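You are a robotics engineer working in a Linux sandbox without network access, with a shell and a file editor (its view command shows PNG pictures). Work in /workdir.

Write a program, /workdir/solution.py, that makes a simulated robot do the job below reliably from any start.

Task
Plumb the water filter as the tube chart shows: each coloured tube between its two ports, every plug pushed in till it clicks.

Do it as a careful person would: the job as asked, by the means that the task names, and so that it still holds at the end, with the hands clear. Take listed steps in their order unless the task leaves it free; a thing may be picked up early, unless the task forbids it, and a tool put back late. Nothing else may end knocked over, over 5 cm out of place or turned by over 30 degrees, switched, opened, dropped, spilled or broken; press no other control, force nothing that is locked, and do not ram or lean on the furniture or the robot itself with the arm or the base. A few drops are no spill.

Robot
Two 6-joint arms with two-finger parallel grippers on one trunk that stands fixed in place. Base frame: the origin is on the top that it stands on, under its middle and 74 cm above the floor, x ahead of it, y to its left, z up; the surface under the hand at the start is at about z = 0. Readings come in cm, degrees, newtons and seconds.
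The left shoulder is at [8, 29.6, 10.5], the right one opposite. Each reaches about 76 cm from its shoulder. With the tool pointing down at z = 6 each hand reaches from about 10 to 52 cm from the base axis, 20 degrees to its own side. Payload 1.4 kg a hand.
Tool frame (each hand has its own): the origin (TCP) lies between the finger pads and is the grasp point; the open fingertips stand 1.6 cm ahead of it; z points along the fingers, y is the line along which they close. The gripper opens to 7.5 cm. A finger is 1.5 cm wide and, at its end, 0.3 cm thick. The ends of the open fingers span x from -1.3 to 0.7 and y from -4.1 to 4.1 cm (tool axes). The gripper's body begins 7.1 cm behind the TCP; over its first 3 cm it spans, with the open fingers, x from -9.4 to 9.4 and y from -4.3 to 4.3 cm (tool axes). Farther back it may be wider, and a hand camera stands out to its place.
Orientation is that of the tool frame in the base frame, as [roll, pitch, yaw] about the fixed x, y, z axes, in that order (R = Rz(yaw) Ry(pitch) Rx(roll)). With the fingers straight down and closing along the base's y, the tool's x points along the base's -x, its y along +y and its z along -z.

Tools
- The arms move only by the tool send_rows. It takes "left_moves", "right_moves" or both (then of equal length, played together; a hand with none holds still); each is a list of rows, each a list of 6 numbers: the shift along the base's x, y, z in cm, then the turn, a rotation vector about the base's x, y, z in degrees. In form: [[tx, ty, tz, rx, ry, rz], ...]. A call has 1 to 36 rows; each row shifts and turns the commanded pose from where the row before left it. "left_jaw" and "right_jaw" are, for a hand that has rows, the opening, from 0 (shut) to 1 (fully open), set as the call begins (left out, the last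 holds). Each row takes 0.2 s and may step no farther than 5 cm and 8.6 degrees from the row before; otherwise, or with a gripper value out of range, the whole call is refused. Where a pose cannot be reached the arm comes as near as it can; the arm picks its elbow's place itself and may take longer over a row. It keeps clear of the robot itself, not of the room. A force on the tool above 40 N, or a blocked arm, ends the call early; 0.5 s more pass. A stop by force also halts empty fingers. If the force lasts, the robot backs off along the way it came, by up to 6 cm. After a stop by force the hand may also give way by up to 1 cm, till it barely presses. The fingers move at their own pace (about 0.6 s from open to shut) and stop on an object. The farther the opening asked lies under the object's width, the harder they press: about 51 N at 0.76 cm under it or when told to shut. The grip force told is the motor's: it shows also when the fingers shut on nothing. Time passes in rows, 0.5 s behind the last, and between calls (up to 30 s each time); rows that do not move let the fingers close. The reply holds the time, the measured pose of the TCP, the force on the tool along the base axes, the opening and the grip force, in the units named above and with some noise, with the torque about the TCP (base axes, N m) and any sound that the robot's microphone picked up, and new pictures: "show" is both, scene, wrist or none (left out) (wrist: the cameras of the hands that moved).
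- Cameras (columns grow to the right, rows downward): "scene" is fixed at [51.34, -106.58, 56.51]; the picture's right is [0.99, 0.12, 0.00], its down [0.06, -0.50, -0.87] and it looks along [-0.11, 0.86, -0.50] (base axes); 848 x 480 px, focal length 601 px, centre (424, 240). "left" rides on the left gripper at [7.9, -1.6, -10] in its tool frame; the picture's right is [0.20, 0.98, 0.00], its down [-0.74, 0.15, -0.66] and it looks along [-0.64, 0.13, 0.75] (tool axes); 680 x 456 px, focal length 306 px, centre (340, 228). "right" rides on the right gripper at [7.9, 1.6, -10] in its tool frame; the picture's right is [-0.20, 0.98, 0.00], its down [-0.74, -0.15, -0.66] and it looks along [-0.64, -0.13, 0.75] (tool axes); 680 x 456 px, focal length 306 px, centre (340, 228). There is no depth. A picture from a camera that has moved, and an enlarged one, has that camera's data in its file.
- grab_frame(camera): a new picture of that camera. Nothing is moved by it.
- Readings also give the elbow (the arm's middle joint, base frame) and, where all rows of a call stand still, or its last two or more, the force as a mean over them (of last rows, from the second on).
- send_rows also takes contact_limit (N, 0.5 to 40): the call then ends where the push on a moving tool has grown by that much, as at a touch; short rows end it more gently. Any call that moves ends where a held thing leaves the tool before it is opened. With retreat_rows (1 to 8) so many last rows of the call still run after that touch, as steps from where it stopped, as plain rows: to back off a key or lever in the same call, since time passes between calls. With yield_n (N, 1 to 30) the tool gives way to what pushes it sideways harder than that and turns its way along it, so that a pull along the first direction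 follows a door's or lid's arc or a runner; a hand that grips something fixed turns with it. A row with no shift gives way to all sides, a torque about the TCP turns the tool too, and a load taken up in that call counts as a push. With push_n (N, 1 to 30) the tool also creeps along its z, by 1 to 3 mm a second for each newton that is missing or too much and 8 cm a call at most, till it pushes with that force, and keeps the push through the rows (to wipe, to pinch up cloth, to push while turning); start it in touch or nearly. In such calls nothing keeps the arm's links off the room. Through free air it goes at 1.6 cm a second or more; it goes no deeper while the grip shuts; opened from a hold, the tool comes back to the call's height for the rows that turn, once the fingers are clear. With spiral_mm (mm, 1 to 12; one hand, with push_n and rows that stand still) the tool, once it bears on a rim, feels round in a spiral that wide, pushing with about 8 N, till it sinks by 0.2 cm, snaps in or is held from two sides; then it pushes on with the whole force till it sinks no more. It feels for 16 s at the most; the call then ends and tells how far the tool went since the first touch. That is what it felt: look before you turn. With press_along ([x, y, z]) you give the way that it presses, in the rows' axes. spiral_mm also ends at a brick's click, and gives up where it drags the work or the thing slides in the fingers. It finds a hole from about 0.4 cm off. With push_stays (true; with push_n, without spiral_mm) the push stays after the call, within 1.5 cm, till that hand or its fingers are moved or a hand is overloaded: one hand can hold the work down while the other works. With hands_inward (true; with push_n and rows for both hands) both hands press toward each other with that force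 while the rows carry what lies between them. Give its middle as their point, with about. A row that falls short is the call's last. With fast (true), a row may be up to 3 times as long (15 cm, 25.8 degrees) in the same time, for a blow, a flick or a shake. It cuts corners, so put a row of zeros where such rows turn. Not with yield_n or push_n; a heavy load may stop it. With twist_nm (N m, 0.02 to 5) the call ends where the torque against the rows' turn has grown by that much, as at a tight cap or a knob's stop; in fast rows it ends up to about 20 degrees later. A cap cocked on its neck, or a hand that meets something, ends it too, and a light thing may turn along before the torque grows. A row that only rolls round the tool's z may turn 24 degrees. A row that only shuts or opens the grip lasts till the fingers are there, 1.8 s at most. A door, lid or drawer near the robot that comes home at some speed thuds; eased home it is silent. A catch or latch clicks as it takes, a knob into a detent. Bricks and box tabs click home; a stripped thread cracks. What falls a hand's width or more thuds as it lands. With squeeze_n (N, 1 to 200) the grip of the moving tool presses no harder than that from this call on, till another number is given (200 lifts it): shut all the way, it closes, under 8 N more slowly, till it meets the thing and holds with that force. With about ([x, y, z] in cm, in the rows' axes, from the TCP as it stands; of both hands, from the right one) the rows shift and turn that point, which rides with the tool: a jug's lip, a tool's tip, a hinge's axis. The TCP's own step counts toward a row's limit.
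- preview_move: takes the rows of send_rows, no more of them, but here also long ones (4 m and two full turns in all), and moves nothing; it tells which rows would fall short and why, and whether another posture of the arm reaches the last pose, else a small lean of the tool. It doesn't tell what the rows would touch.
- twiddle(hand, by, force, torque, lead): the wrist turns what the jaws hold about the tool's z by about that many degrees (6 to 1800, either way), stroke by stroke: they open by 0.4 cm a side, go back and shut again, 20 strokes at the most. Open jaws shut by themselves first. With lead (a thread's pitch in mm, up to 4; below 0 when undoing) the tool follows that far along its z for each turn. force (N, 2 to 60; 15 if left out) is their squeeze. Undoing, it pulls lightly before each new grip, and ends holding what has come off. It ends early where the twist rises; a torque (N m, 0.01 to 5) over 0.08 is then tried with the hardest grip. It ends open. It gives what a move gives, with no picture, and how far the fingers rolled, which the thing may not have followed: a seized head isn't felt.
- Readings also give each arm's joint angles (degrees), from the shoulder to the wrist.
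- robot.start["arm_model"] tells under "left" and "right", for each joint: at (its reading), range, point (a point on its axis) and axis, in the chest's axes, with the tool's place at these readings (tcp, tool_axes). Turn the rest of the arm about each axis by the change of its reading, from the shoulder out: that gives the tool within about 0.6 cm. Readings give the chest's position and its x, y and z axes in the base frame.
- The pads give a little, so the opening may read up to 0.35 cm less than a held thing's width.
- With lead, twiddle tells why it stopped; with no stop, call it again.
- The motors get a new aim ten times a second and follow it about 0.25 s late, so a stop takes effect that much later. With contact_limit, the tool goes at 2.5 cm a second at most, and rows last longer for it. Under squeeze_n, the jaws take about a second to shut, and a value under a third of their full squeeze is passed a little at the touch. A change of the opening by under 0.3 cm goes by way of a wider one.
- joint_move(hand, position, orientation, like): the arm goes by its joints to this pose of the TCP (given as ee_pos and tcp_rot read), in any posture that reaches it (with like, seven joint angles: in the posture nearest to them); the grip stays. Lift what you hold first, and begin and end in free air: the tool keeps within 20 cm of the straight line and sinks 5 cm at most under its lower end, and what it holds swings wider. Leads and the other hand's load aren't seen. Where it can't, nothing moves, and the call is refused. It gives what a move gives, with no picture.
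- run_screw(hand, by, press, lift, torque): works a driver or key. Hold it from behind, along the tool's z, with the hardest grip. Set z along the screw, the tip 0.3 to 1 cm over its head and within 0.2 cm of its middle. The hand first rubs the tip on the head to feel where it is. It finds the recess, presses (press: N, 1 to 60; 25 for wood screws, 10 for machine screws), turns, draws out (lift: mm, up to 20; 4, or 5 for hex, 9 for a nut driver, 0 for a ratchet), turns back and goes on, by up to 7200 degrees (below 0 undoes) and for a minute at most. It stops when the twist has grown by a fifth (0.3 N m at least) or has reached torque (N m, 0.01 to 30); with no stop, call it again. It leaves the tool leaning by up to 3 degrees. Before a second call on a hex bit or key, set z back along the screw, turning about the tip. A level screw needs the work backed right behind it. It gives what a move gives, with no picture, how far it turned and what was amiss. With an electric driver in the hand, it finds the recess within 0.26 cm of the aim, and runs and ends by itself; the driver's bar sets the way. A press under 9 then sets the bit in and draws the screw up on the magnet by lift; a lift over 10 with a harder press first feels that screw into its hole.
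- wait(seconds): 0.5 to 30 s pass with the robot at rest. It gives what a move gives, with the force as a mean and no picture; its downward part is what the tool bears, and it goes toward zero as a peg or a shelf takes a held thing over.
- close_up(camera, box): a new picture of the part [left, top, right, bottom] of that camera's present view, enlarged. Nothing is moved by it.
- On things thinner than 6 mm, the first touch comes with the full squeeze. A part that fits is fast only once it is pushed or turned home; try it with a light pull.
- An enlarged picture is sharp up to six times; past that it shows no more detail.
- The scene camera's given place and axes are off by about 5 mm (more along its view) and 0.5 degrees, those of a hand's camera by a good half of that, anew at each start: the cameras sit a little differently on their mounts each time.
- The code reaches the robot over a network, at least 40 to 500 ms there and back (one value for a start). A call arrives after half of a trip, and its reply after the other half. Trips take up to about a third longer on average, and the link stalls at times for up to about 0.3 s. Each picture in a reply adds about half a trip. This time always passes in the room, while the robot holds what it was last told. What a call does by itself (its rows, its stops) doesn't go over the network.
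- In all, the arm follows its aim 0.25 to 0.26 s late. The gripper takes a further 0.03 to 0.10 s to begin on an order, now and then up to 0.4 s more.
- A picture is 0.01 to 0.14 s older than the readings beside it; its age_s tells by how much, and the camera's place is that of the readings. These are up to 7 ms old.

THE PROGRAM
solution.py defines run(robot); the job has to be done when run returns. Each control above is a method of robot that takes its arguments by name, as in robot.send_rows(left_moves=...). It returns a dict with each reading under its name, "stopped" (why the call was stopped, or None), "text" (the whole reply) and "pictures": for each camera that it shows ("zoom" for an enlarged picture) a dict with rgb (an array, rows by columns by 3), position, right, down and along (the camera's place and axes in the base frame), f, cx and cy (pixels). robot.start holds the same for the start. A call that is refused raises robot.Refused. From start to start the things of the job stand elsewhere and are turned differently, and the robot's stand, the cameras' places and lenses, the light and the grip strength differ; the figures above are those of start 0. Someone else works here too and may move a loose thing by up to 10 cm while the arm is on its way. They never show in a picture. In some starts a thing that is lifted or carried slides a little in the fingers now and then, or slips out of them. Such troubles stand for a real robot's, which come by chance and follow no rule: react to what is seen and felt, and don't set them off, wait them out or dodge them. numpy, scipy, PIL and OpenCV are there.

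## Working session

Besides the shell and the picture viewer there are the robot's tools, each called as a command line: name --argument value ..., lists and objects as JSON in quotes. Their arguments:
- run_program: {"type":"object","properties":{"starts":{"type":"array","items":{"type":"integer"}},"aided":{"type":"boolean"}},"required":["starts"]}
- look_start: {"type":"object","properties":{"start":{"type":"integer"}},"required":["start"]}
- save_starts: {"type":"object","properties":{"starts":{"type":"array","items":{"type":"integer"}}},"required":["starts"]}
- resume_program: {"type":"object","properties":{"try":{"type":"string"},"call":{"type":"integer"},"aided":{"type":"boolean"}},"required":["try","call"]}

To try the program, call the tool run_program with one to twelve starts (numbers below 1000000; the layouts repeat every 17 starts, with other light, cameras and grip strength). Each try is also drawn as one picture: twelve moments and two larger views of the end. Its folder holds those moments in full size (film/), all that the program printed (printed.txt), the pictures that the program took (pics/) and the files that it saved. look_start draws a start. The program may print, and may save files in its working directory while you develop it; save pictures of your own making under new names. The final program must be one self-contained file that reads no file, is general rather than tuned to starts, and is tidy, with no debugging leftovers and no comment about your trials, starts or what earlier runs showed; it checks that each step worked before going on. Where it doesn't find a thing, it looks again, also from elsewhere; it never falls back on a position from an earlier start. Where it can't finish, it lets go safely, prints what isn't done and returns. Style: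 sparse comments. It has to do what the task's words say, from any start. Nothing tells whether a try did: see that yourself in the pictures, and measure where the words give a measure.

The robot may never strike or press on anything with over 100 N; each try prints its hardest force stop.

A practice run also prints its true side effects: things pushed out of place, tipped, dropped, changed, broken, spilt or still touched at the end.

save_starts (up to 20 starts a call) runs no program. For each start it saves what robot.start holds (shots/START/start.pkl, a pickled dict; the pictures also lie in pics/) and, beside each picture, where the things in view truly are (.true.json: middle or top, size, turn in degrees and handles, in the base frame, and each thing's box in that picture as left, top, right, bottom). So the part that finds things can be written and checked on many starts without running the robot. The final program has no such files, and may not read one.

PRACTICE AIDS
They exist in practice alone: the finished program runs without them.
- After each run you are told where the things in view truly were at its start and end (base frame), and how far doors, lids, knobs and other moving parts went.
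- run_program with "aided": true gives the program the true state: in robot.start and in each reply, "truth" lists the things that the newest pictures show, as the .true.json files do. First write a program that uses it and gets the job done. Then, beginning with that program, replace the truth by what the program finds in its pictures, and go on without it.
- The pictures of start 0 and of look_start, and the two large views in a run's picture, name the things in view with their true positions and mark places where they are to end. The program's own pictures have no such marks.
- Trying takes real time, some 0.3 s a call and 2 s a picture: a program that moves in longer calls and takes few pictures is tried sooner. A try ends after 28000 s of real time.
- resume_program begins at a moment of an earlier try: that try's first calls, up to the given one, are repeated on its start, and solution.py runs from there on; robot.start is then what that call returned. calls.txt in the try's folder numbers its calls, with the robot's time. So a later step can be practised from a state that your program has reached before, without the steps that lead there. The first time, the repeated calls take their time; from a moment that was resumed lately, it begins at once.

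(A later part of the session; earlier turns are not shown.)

View /workdir/pics/a.png

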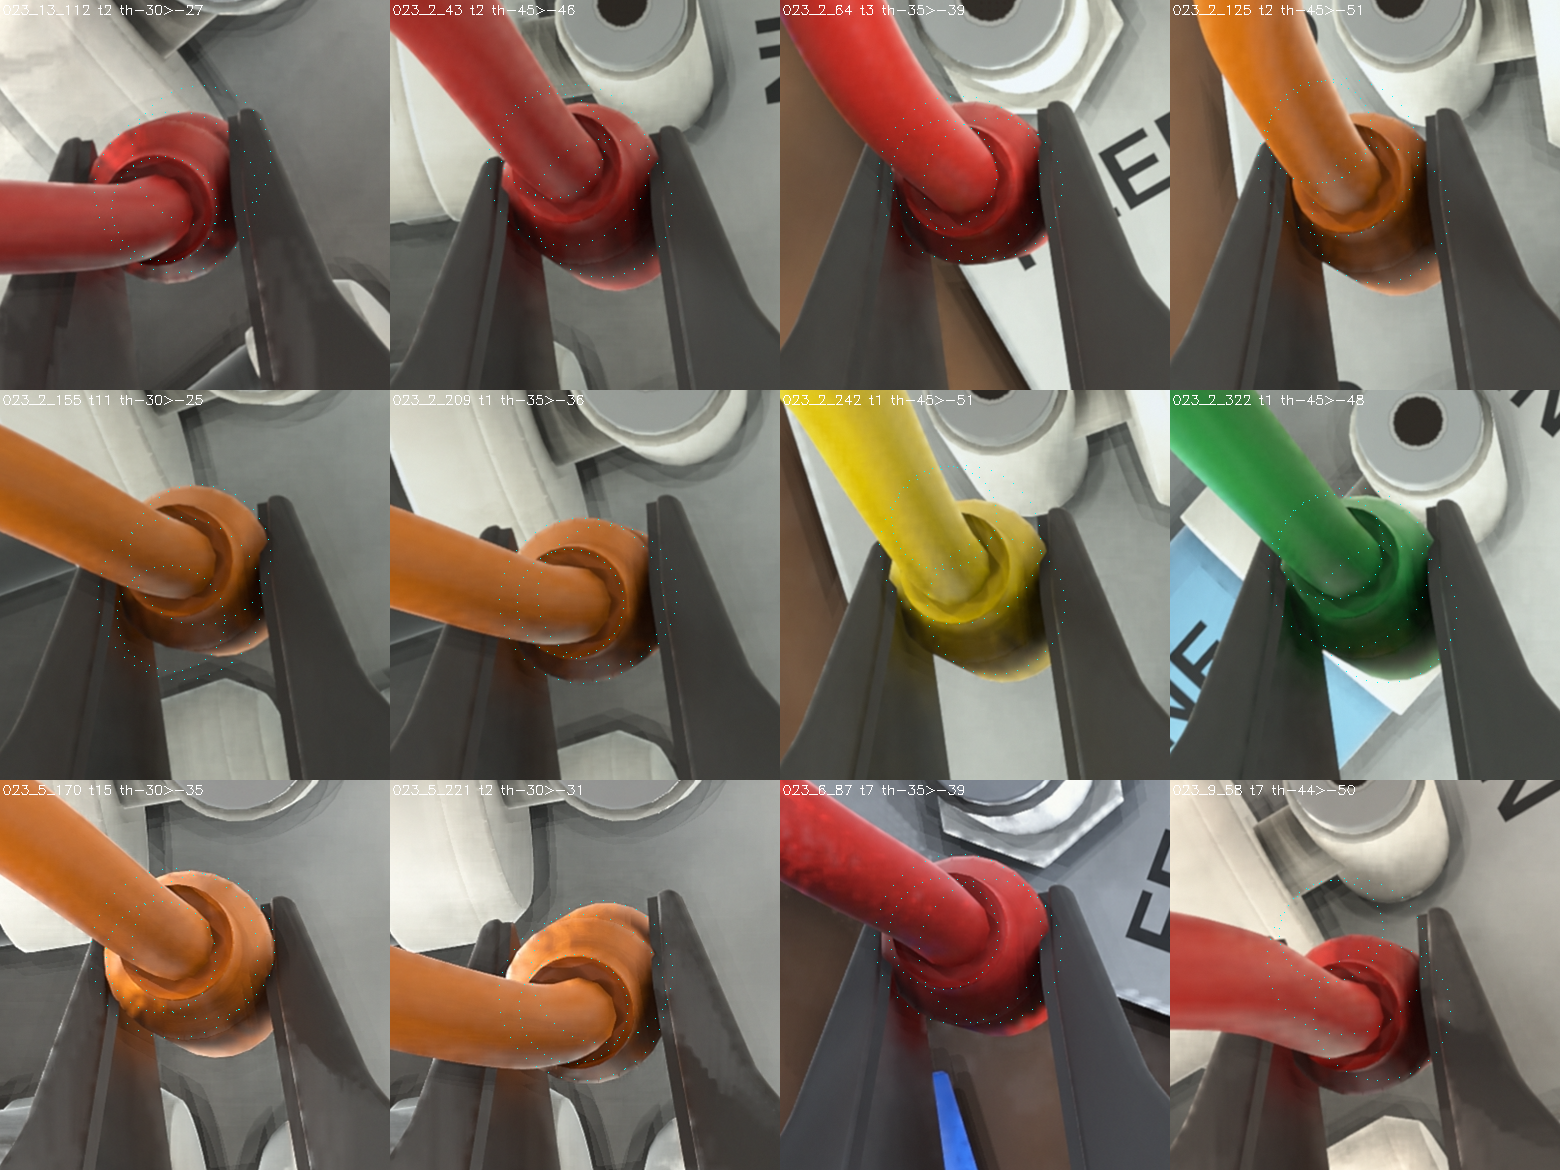

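```bash
cd /workdir; wc -l parts/*.py; ls dev; cat parts/p1*.py
```

```text
  183 parts/p1_geometry.py
  282 parts/p2_calibration.py
  174 parts/p3_room.py
  149 parts/p4_arm.py
  273 parts/p5_sight.py
  273 parts/p6_plan.py
  435 parts/p7_job.py
 1769 total
__pycache__
build.py
c1.py
c2.py
c3.py
c4.py
c5.py
c6.py
c7.py
cal12.pkl
cals.pkl
core.py
e1.py
ed.py
f1.py
f2.py
f3.py
g1.py
g2.py
g3.py
g4.py
grip.pkl
h1.py
h2.py
h3.py
h4.py
h5.py
kin.py
lg.sh
m1.py
m2.py
m3.py
m4.py
m5.py
mont.py
near.py
ov.py
ov2.py
parts_v1
pv.py
rl.py
rows.py
s1.py
t1.py
t2.py
t3.py
t4.py
t5.py
truth.py
views.pkl
vis0.py
viz.py
world.pkl
wrap.py
x1.py
xl.py
"""Plumbs the water filter as its tube chart shows.

The right arm calibrates itself on the filter's ports. For each tube it then picks one plug
at a slant (turning the tube on the table first if need be), pushes it into its port, and
takes the other plug, which hangs beside it, to the second port. Units: cm, degrees, newtons.
"""
import copy

import cv2
import numpy as np
from scipy import ndimage
from scipy.optimize import least_squares
from scipy.sparse.csgraph import dijkstra
from scipy.spatial import ConvexHull
from scipy.spatial.transform import Rotation

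UP = np.array([0., 0., 1.])

# The arms
SHOULDER = {'left': np.array([6., 30., 10.5]), 'right': np.array([6., -30., 10.5])}
UPPER, FORE, FORE_ANGLE = 26.4, np.hypot(24.5, 6.0), np.degrees(np.arctan2(6.0, 24.5))
WRIST, TOOL_X, TOOL_Z = 7.4, 4.4, 16.63
Q_LOW = np.array([-140., -70, 24, -88, 2, -118])
Q_HIGH = np.array([140., 118, 175, 88, 178, 118])
STIFFNESS = np.array([80., 80, 80, 10, 10, 10])  # N m per radian
JAW = 7.5
PARKED = np.array([-5., -22, 88, 85, 90, 0])

# The filter, in its own frame: origin under its middle, x away from the labels' reader
PORT_TOP = 6.1
PORTS = {
    'FEED': (-5.02, 17.73), 'SEDIMENT OUT': (-8.5, 11.16), 'CARBON OUT': (-8.5, 4.16),
    'PUMP OUT': (-8.5, -2.84), 'WASTE': (-8.5, -8.93), 'PURE': (-8.5, -12.73),
    'TAP': (-3.5, -17.43), 'DRAIN': (8.5, -17.43), 'MEMBRANE IN': (8.5, -10.83),
    'PUMP IN': (8.5, -2.84), 'CARBON IN': (8.5, 4.16), 'SEDIMENT IN': (8.5, 11.16)}
PORT_NAMES = list(PORTS)
PORT_XYZ = np.array([(*PORTS[name], PORT_TOP) for name in PORT_NAMES])
BOARD_HALF = np.array([12.5, 20.5, 0.5])
CARTRIDGES = np.array([11.16, 4.16, -2.84, -10.83])

# A plug is given by the middle of its body and its axis toward the stem
PLUG_RADIUS, PLUG_FRONT, PLUG_TIP, PLUG_REAR = 0.75, 1.15, 2.65, -1.95
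TUBE_RADIUS, U_WIDTH = 0.32, 5.2

# The chart, in its own frame: origin under the middle of its lower edge
CHART_HALF, CHART_HEIGHT, CHART_LEAN = 21.2, 30.2, 29.0


def unit(v):
    v = np.asarray(v, float)
    return v / np.maximum(np.linalg.norm(v, axis=-1, keepdims=True), 1e-12)


def norm(v):
    return np.linalg.norm(v, axis=-1)


def heading(degrees):
    a = np.radians(degrees)
    return np.stack([np.cos(a), np.sin(a), np.zeros_like(a)], -1)


def azimuth(v):
    return np.degrees(np.arctan2(v[..., 1], v[..., 0]))


def angle(a, b):
    return np.degrees(np.arccos(np.clip((unit(a) * unit(b)).sum(-1), -1, 1)))


def wrap(degrees):
    return (degrees + 180) % 360 - 180


def turn(v):
    """Rotation matrices for rotation vectors."""
    v = np.asarray(v, float)
    return Rotation.from_rotvec(np.radians(v.reshape(-1, 3))).as_matrix().reshape(v.shape + (3,))


def turn_vector(R):
    return np.degrees(Rotation.from_matrix(R).as_rotvec())


def turn_onto(a, b):
    return turn(unit(np.cross(a, b)) * angle(a, b)[..., None])


def pose(R, p):
    R, p = np.asarray(R, float), np.asarray(p, float)
    T = np.zeros(np.broadcast_shapes(R.shape[:-2], p.shape[:-1]) + (4, 4))
    T[..., :3, :3], T[..., :3, 3], T[..., 3, 3] = R, p, 1
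    return T


def nudge(v):
    return pose(turn(v[3:]), v[:3])


def flat_pose(x, y, yaw):
    return pose(turn([0, 0, yaw]), [x, y, 0])


def shifted(T, d):
    return pose(T[..., :3, :3], T[..., :3, 3] + d)


def inverse(T):
    R = np.swapaxes(T[..., :3, :3], -1, -2)
    return pose(R, -(R @ T[..., :3, 3:])[..., 0])


def apply(T, points):
    """Points (k, 3) or one point, moved by one pose or by each of many."""
    points = np.asarray(points, float)
    moved = points @ np.swapaxes(T[..., :3, :3], -1, -2)
    return moved + (T[..., None, :3, 3] if T.ndim > 2 and points.ndim > 1 else T[..., :3, 3])


def grid(*axes):
    return [g.ravel() for g in np.meshgrid(*axes, indexing='ij')]


def links(hand, q):
    """Shoulder, elbow, forearm root, wrist and wrist centre, and the tool's pose."""
    q = np.radians(np.asarray(q, float))
    out = heading(np.degrees(q[..., 0]))
    side = np.cross(UP, out)

    def ray(a):
        return np.sin(a)[..., None] * out + np.cos(a)[..., None] * UP

    bend, pitch = q[..., 1] + q[..., 2], q[..., 1] + q[..., 2] + q[..., 3]
    shoulder = SHOULDER[hand] + 2 * out
    elbow = shoulder + UPPER * ray(q[..., 1])
    root = elbow + 6 * ray(bend - np.pi / 2)
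    wrist = root + 24.5 * ray(bend)
    centre = wrist + WRIST * ray(pitch)
    s, c = np.sin(q[..., 4:5]), np.cos(q[..., 4:5])
    z = s * ray(pitch) + c * side
    x = np.cos(q[..., 5:6]) * ray(pitch + np.pi / 2) + np.sin(q[..., 5:6]) * (s * side - c * ray(pitch))
    T = pose(np.stack([x, np.cross(z, x), z], -1), centre + TOOL_X * x + TOOL_Z * z)
    return (shoulder, elbow, root, wrist, centre, ray(pitch - np.pi / 2)), T


def forward(hand, q):
    return links(hand, q)[1]


def joints(hand, T):
    """Joint angles (elbow up, signs as on the right arm) for tool poses; nan where out of reach."""
    x, z = T[..., :3, 0], T[..., :3, 2]
    w = T[..., :3, 3] - TOOL_X * x - TOOL_Z * z - SHOULDER[hand]
    q1 = np.arctan2(w[..., 1], w[..., 0])
    c, s = np.cos(q1), np.sin(q1)
    z_out, z_side = c * z[..., 0] + s * z[..., 1], c * z[..., 1] - s * z[..., 0]
    x_out, x_side = c * x[..., 0] + s * x[..., 1], c * x[..., 1] - s * x[..., 0]
    pitch = np.arctan2(z_out, z[..., 2]) % (2 * np.pi)
    lean = np.arcsin(np.clip(z_side, -1, 1))
    along = np.sin(pitch) * x_out + np.cos(pitch) * x[..., 2]
    roll = np.arctan2(x_side * np.cos(lean) - along * np.sin(lean),
                      np.cos(pitch) * x_out - np.sin(pitch) * x[..., 2])
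    r = np.hypot(w[..., 0], w[..., 1]) - 2 - WRIST * np.sin(pitch)
    h = w[..., 2] - WRIST * np.cos(pitch)
    with np.errstate(invalid='ignore'):
        bend = np.arccos((r * r + h * h - UPPER ** 2 - FORE ** 2) / (2 * UPPER * FORE))
    q2 = np.arctan2(r, h) - np.arctan2(FORE * np.sin(bend), UPPER + FORE * np.cos(bend))
    q3 = bend + np.radians(FORE_ANGLE)
    return np.degrees(np.stack([q1, q2, q3, pitch - q2 - q3, np.pi / 2 - lean, roll], -1))


def joint_room(q):
    return np.nan_to_num(np.minimum(q - Q_LOW, Q_HIGH - q), nan=-99).min(-1)


def tool_axes(axis, closing, theta):
    """The tool's axes when a plug along `axis` lies theta degrees from its z toward its x."""
    y = unit(closing - (closing * axis).sum(-1, keepdims=True) * axis)
    t = np.radians(theta)[..., None]
    z = np.cos(t) * axis - np.sin(t) * np.cross(y, axis)
    return np.stack([np.cross(y, z), np.broadcast_to(y, z.shape), z], -1)
```

```bash
cd /workdir; cat parts/p3*.py parts/p4*.py
```

```text
def finger_spheres(gap):
    """Spheres (x, y, z, radius, margin) that fill the two fingers, in the tool's axes."""
    spots = [(0.15, 1.25, 0.35), (0.35, 0.4, 0.4), (-0.8, 0.45, 0.4), (0.25, -0.7, 0.5), (-1.3, -0.7, 0.5)]
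    spots += [(x, -2.0, 0.7) for x in (0.05, -1.1, -2.1)] + [(x, -3.7, 1.0) for x in (-0.2, -1.8, -3.4)]
    spots += [(x, -5.8, 1.3) for x in (-0.5, -2.5, -4.4, -6.2, -8.0)]
    return np.array([(x, side * (gap / 2 + r - 0.1), z, r, 0.4 * r - 0.14) for x, z, r in spots for side in (-1, 1)])


HAND = np.array([(x, y, -8.4, 1.6, 0.4) for x in (-0.6, -3.1, -5.5, -7.9) for y in (-3, -1, 1, 3)]
                + [(-8.8, y, -7.7, 0.7, 0.4) for y in np.linspace(-3.8, 3.8, 7)]
                + [(-8.6, y, -5.3, 0.7, 0.4) for y in np.linspace(-3, 3, 6)]
                + [(-4.4, 0, z, 3.2, 0.5) for z in (-11, -13.8, -16.6)]
                + [(x, 0.8, -12, 0.7, 0.2) for x in (0.5, 2, 3.5, 5, 6.5)] + [(8.6, 1.6, -11, 2.0, 0.3)])


def body_spheres(hand, q, tool, gap):
    """Centres, radii and margins of spheres that fill the hand and the arm."""
    (shoulder, elbow, root, wrist, centre, outward), _ = links(hand, q)
    fixed = np.concatenate([finger_spheres(gap), HAND])
    arm = [centre - 6.4 * outward, centre - 3.2 * outward, (wrist + centre) / 2 - 4 * outward, elbow, root]
    arm += [wrist + k * (root - wrist) for k in (0, 0.2, 0.4, 0.6, 0.8)]
    arm += [elbow + k * (shoulder - elbow) for k in (0.2, 0.4)]
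    return (np.concatenate([apply(tool, fixed[:, :3]), np.stack(arm, -2)], -2),
            np.r_[fixed[:, 3], [3.3] * len(arm)], np.r_[fixed[:, 4], [0.8] * len(arm)])


def rod_distance(points, parts):
    """Each point's distance from the nearest rod."""
    points, parts = np.asarray(points, np.float32), np.asarray(parts, np.float32)
    a, d = parts[:, :3], parts[:, 3:6] - parts[:, :3]
    length = np.maximum((d * d).sum(1), 1e-6)
    along = points @ d.T - (a * d).sum(1)
    t = np.clip(along / length, 0, 1)
    square = (points * points).sum(1)[:, None] - 2 * points @ a.T + (a * a).sum(1) + t * (t * length - 2 * along)
    return (np.sqrt(np.maximum(square, 0)) - parts[:, 6]).min(1)


def rods(line, radius):
    """A polyline as rows of (start, end, radius)."""
    line = np.asarray(line, float)
    return np.c_[line[:-1], line[1:], np.broadcast_to(radius, len(line) - 1)]


class Room:
    """What the right arm has to keep clear of."""

    def __init__(self, cal, parked):
        self.cal, self.chart = cal, None
        centres, radii, _ = body_spheres('left', parked, forward('left', parked), 0)
        keep = radii > 1.5
        self.robot = np.concatenate([
            np.c_[centres, centres, radii + 1][keep][12:], rods([(0, 0, 0), (0, 0, 4)], 6.5),
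            rods([(0, 0, 8), (-18, 0, 70)], 4), rods([(6, 30, 0), (6, 30, 22)], 6),
            *[rods([(x, y - 8.5, -1), (x, y + 8.5, -1)], 2.6) for x in (4, 7.5) for y in (-30, 30)]])
        self.tubes, self.plugged, self.table = {}, set(), None

    def across(self, bearing):
        """Directions that are given from the filter's x."""
        return heading(bearing + azimuth(self.cal.board[:3, 0]))

    def filter_rods(self):
        board = self.cal.board
        parts = [rods(apply(board, [(x, y, 0), (x, y, PORT_TOP - 1.1)]), 1.15) for x, y in PORTS.values()]
        parts += [rods(apply(board, [(-4.9, y, 2.9), (4.9, y, 2.9)]), 2.5) for y in CARTRIDGES]
        parts += [rods(apply(board, PORT_XYZ[k] + [[0, 0, 0], [0, 0, 2.2]]), 0.85) for k in self.plugged]
        return np.concatenate(parts)

    def span_table(self):
        """Takes the table to reach at least as far as the things that stand and lie on it."""
        corners = [apply(self.cal.board, np.stack(grid([-12.5, 12.5], [-20.5, 20.5], [0]), 1)),
                   apply(self.chart, np.stack(grid([0, 10], [-CHART_HALF, CHART_HALF], [0]), 1)),
                   [(2, -40, 0), (2, 40, 0), (-4, 0, 0)], *[v[:, :3] for v in self.tubes.values()]]
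        self.table = ConvexHull(np.concatenate(corners)[:, :2]).equations

    def overhang(self, points):
        return (points[..., :2] @ self.table[:, :2].T + self.table[:, 2]).max(-1)

    def firm_distance(self, points, level=False):
        """How far each point is from the nearest firm thing (with level: sideways, on the table)."""
        flat = points.reshape(-1, 3)
        out = rod_distance(flat, np.concatenate([self.robot, self.filter_rods()]))
        out = np.minimum(out, (abs(apply(inverse(self.cal.board), flat)) - BOARD_HALF)[:, :3 - level].max(1))
        if not level:
            out = np.minimum(out, flat[:, 2])
        if self.chart is not None:
            x, y, z = apply(inverse(self.chart), flat).T
            lean = np.radians(CHART_LEAN)
            face = z * np.sin(lean) - x * np.cos(lean)
            top = z - CHART_HEIGHT * np.cos(lean)
            out = np.minimum(out, np.maximum(np.maximum(face, top), abs(y) - CHART_HALF) - 0.5)
            out = np.minimum(out, 14 - x)
        return out.reshape(points.shape[:-1])

    def tube_distance(self, points, ignore=()):
        parts = [v for name, v in self.tubes.items() if name not in ignore]
        if not parts:
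            return np.full(points.shape[:-1], 99.0)
        return rod_distance(points.reshape(-1, 3), np.concatenate(parts)).reshape(points.shape[:-1])

    def distance(self, points, ignore=()):
        return np.minimum(self.firm_distance(points), self.tube_distance(points, ignore))

    def clearances(self, q, gap, ignore=(), load=None):
        """The least room, beyond the margins, to firm things and to tubes in each of the postures q."""
        q = np.atleast_2d(q)
        out = np.full((len(q), 2), -9.0)
        valid = np.isfinite(q).all(1)
        for part in np.array_split(np.flatnonzero(valid), 1 + valid.sum() // 20) if valid.any() else ():
            tool = self.cal.tool(q[part])
            centres, radii, margins = body_spheres('right', q[part], tool, gap)
            shoulder, elbow = links('right', q[part])[0][:2]
            hand, upper = centres[:, :-9], (elbow - shoulder)[:, None]
            t = np.clip(((hand - shoulder[:, None]) * upper).sum(-1) / UPPER ** 2, 0, 1)
            own = np.minimum(norm(hand - shoulder[:, None] - t[..., None] * upper) - 3.5,
                             np.maximum(norm(hand[..., :2] - SHOULDER['right'][:2]) - 5.5, hand[..., 2] - 14))
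            out[part, 0] = np.minimum((self.firm_distance(centres) - radii - margins).min(1), (own - radii[:-9]).min(1))
            out[part, 1] = (self.tube_distance(centres, ignore) - radii - margins).min(1)
            if load is not None:
                out[part, 1] = np.minimum(out[part, 1], self.distance(load(tool), ignore).min(1) - 1)
        return out

    def clearance(self, q, gap, ignore=(), load=None):
        return self.clearances(q, gap, ignore, load).min(1)

    def waypoints(self, ends):
        """Postures over the two ends of a way, and others scattered between them."""
        up, back = grid([5., 11, 18], [0., 7])
        tools = self.cal.tool(ends)[:, None]
        raised = self.cal.reading(shifted(tools, up[:, None] * UP - back[:, None] * tools[..., :3, 2] * [1, 1, 0]))
        rng = np.random.default_rng(0)
        mix = np.clip(rng.choice([0, 0.5, 1], (160, 1)) + rng.normal(0, 0.25, (160, 6)), 0, 1)
        scattered = ends[0] + mix * (ends[1] - ends[0]) + rng.normal([0, -14, -8, 0, 0, 0], [12, 15, 15, 15, 15, 15], (160, 6))
        return np.clip(np.r_[raised.reshape(-1, 6), scattered], Q_LOW + 5, Q_HIGH - 5)

    def route(self, start, goal, gap, load=None):
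        """Postures from start to goal, joined by free straight lines in the joints; or None."""
        ends, marks = np.array([start, goal]), [(0, 0, 1), (8.6, 1.6, -11), (-9, 0, -6)]
        least, places = self.clearance(ends, gap, (), load) - 0.3, apply(self.cal.tool(ends), marks)

        def free(q):
            away = norm(apply(self.cal.tool(q), marks)[:, None] - places).max(2)
            return self.clearance(q, gap, (), load) >= np.minimum(2.0, (least + 0.2 * np.maximum(away - 3, 0)).min(1))

        def joined(a, b):
            q = joint_line(a, b, 2.5)
            return all(free(q[k::4]).all() for k in (2, 0, 1, 3) if k < len(q))

        if joined(start, goal):
            return ends
        nodes = self.waypoints(ends)
        nodes = nodes[np.isfinite(nodes).all(1)]
        nodes = np.r_[ends, nodes[free(nodes)]]
        cost, tried = norm((nodes[:, None] - nodes) * [1.3, 1.5, 1.5, 1, 1, 1]) + 12, set()
        for _ in range(400):
            length, before = dijkstra(cost, indices=1, return_predecessors=True)
            if np.isinf(length[0]):
                break
            way = [0]
            while way[-1] != 1:
                way.append(before[way[-1]])
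            for a, b in zip(way, way[1:]):
                if (a, b) not in tried and not joined(nodes[a], nodes[b]):
                    cost[a, b] = cost[b, a] = 0
                    break
                tried.add((a, b))
            else:
                return nodes[way]
        return None


def joint_line(a, b, step):
    return np.linspace(a, b, 2 + int(abs(b - a).max() / step))


class Setback(Exception):
    """A step didn't work out."""


class Arm:
    """Moves the right arm by true poses and takes its pictures."""

    def __init__(self, robot):
        self.robot, self.state = robot, robot.start
        self.cal = Calibration('right', inverse(reading_pose(self.state, 'right'))
                               @ camera_pose(self.state['pictures']['right']))
        self.room = Room(self.cal, PARKED)
        self.clicks, self.aim = 0, None

    def posture(self, hand='right'):
        return joints(hand, reading_pose(self.state, hand))

    @property
    def tool(self):
        return self.cal.tool(self.posture())

    @property
    def gap(self):
        return self.state['right_grip_width']

    def send(self, poses, hand='right', start=None, rest=2, gap=None, **options):
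        """Goes through these poses, given as they would be read; tells whether it was stopped."""
        poses = [reading_pose(self.state, hand) if start is None else start, *poses]
        rows = []
        for a, b in zip(poses, poses[1:]):
            step = np.r_[b[:3, 3] - a[:3, 3], turn_vector(b[:3, :3] @ a[:3, :3].T)]
            parts = 1 + int(max(norm(step[:3]) / 4.9, norm(step[3:]) / 8.5))
            rows += [(step / parts).tolist()] * parts
        rows += [[0.0] * 6] * rest
        if gap is not None:
            options[hand + '_jaw'] = gap / JAW
        for k in range(0, len(rows), 36):
            self.state = self.robot.send_rows(**{hand + '_moves': rows[k:k + 36]}, **options)
            self.clicks += any(line.startswith('heard') and 'snap' in line for line in self.state['text'].splitlines())
            if self.state['stopped']:
                return True
        return False

    def follow(self, postures, hand='right', **options):
        poses = []
        for a, b in zip(postures, postures[1:]):
            T = forward(hand, np.linspace(a, b, 21))
            length = 20 * max(norm(np.diff(T[:, :3, 3], axis=0)).max() / 4.6,
                              norm(turn_vector(T[1:, :3, :3] @ np.swapaxes(T[:-1, :3, :3], 1, 2))).max() / 8.0)
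            n = int(length) + 4
            speed = np.minimum(np.minimum(np.arange(1, n + 1), np.arange(n, 0, -1)), 3)
            poses.append(forward(hand, a + (np.cumsum(speed) / speed.sum())[:, None] * (b - a)))
        return self.send(np.concatenate(poses), hand, **options)

    def travel(self, goal, gap=None, load=None):
        """Goes to a posture on a free way."""
        width = self.gap if gap is None else max(gap, self.gap)
        way = self.room.route(self.posture(), goal, width, load)
        if way is None:
            raise Setback('no free way')
        if self.follow(way, gap=gap):
            raise Setback('the arm was stopped on its way')

    def slide(self, *goals, step=1.5, **options):
        """Goes straight through true poses."""
        lines = [pose_line(a, b, step)[1:] for a, b in zip((self.tool, *goals), goals)]
        q = self.cal.reading(np.concatenate(lines))
        if joint_room(q).min() < -4:
            raise Setback('a pose is out of reach')
        if self.send(forward('right', q), **options):
            raise Setback('the hand was stopped')

    def settle(self, goal, point=(0, 0, 0), tries=4):
        """Works off what the soft joints leave over at a point of the tool."""
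        for _ in range(tries):
            if norm((apply(self.tool, point) - apply(goal, point)) * [1, 1, 0.5]) < 0.1:
                break
            self.slide(goal)

    def press(self, point, *stages):
        """Goes through stages (pose, upward force, rows), bearing with a point of the tool on a firm thing.

        The force comes from the joints' springs. Each call goes on from the aim of the one before;
        a first stage of no rows sets that aim.
        """
        aims = [self.aim]
        for T, force, rows in stages:
            q = self.cal.reading(T)
            levers = (apply(forward('right', q + 0.01 * np.eye(6)), point) - apply(forward('right', q), point))[:, 2]
            aim = q + np.degrees(force * levers / np.radians(1) / STIFFNESS)
            aims = aims + list(np.linspace(aims[-1], aim, rows + 1)[1:]) if rows else [aim]
        self.aim, aims = aims[-1], forward('right', np.array(aims))
        if self.send(aims[1:], start=aims[0]):
            raise Setback('the hand was stopped at a port')

    def back_off(self):
        """Takes a short step to where the hand has room."""
        here = self.tool
        steps = np.array([back * here[:3, k] + up * UP for k in (0, 2) for back in (0, -3, -6) for up in (0, 3, 6)]
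                         + [back * unit(here[:3, 2] * [1, 1, 0]) + up * UP for back in (-4, -8) for up in (1, 4)])
        q = self.cal.reading(shifted(here, np.linspace(0.25, 1, 4)[:, None] * steps[:, None]))
        room = self.room.clearance(q.reshape(-1, 6), self.gap).reshape(-1, 4)
        rating = np.minimum(room[:, -1], 2) + np.minimum(room, 0).mean(1) - 0.05 * norm(steps)
        best = np.where(joint_room(q).min(1) > -2, rating, -99).argmax()
        if best:
            self.send(forward('right', q[best]))

    def grip(self, gap, **options):
        self.send([], rest=3, gap=gap, **options)
        return self.gap

    def view(self, picture):
        q = joints('right', camera_pose(picture) @ inverse(self.cal.given_mount))
        view = View(picture, self.cal.tool(q) @ self.cal.mount, q, self.gap)
        hide_fingers(view, self.cal.tool(q))
        return view

    def look(self):
        return self.view(self.robot.grab_frame(camera='right')['pictures']['right'])

    def close_up(self, point, half):
        """An enlarged picture of what lies within `half` of a point."""
        lens = self.robot.start['pictures']['right']
        view = View(lens, self.tool @ self.cal.mount)
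        rows = np.clip(half * view.f / norm(point - view.camera[:3, 3]), view.size[1] / 12, view.size[1] / 2)
        reach = rows * view.size / view.size[1]
        middle = np.clip(view.project(point), reach, view.size - reach)
        box = [int(round(k)) for k in np.r_[middle - reach, middle + reach]]
        return self.view(self.robot.close_up(camera='right', box=box)['pictures']['zoom'])


def pose_line(a, b, step):
    shift, twist = b[:3, 3] - a[:3, 3], turn_vector(b[:3, :3] @ a[:3, :3].T)
    t = np.linspace(0, 1, 2 + int(max(norm(shift), norm(twist) / 3) / step))[:, None]
    return pose(turn(t * twist) @ a[:3, :3], a[:3, 3] + t * shift)


def hide_fingers(view, tool):
    half = view.gap / 2
    edge = [(0.55, 1.6, 0.25), (-0.3, 1.6, 0.25), (-1.3, 0.5, 0.45), (0.75, 0, 0.55)]
    root = [(0.75, -1.5, 1.1), (-2.3, -1.5, 1.1)]
    base = [(0.75, -5, 2.7), (0.75, -6.2, 2.8), (-9.2, -4.8, 2.7), (-9.2, -6.2, 2.8)]
    for side in (-1, 1):
        for outline in (edge + root, root + base):
            view.hide(apply(tool, [(x, side * (half + t * k), z) for x, z, t in outline for k in (0, 1)]), view.f / 200)
    wide = max(4.5, half + 2.9)
    view.hide(apply(tool, np.stack(grid([0.9, -9.2], [-wide, wide], [-6.0, -9.5]), 1)), view.f / 100)
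```

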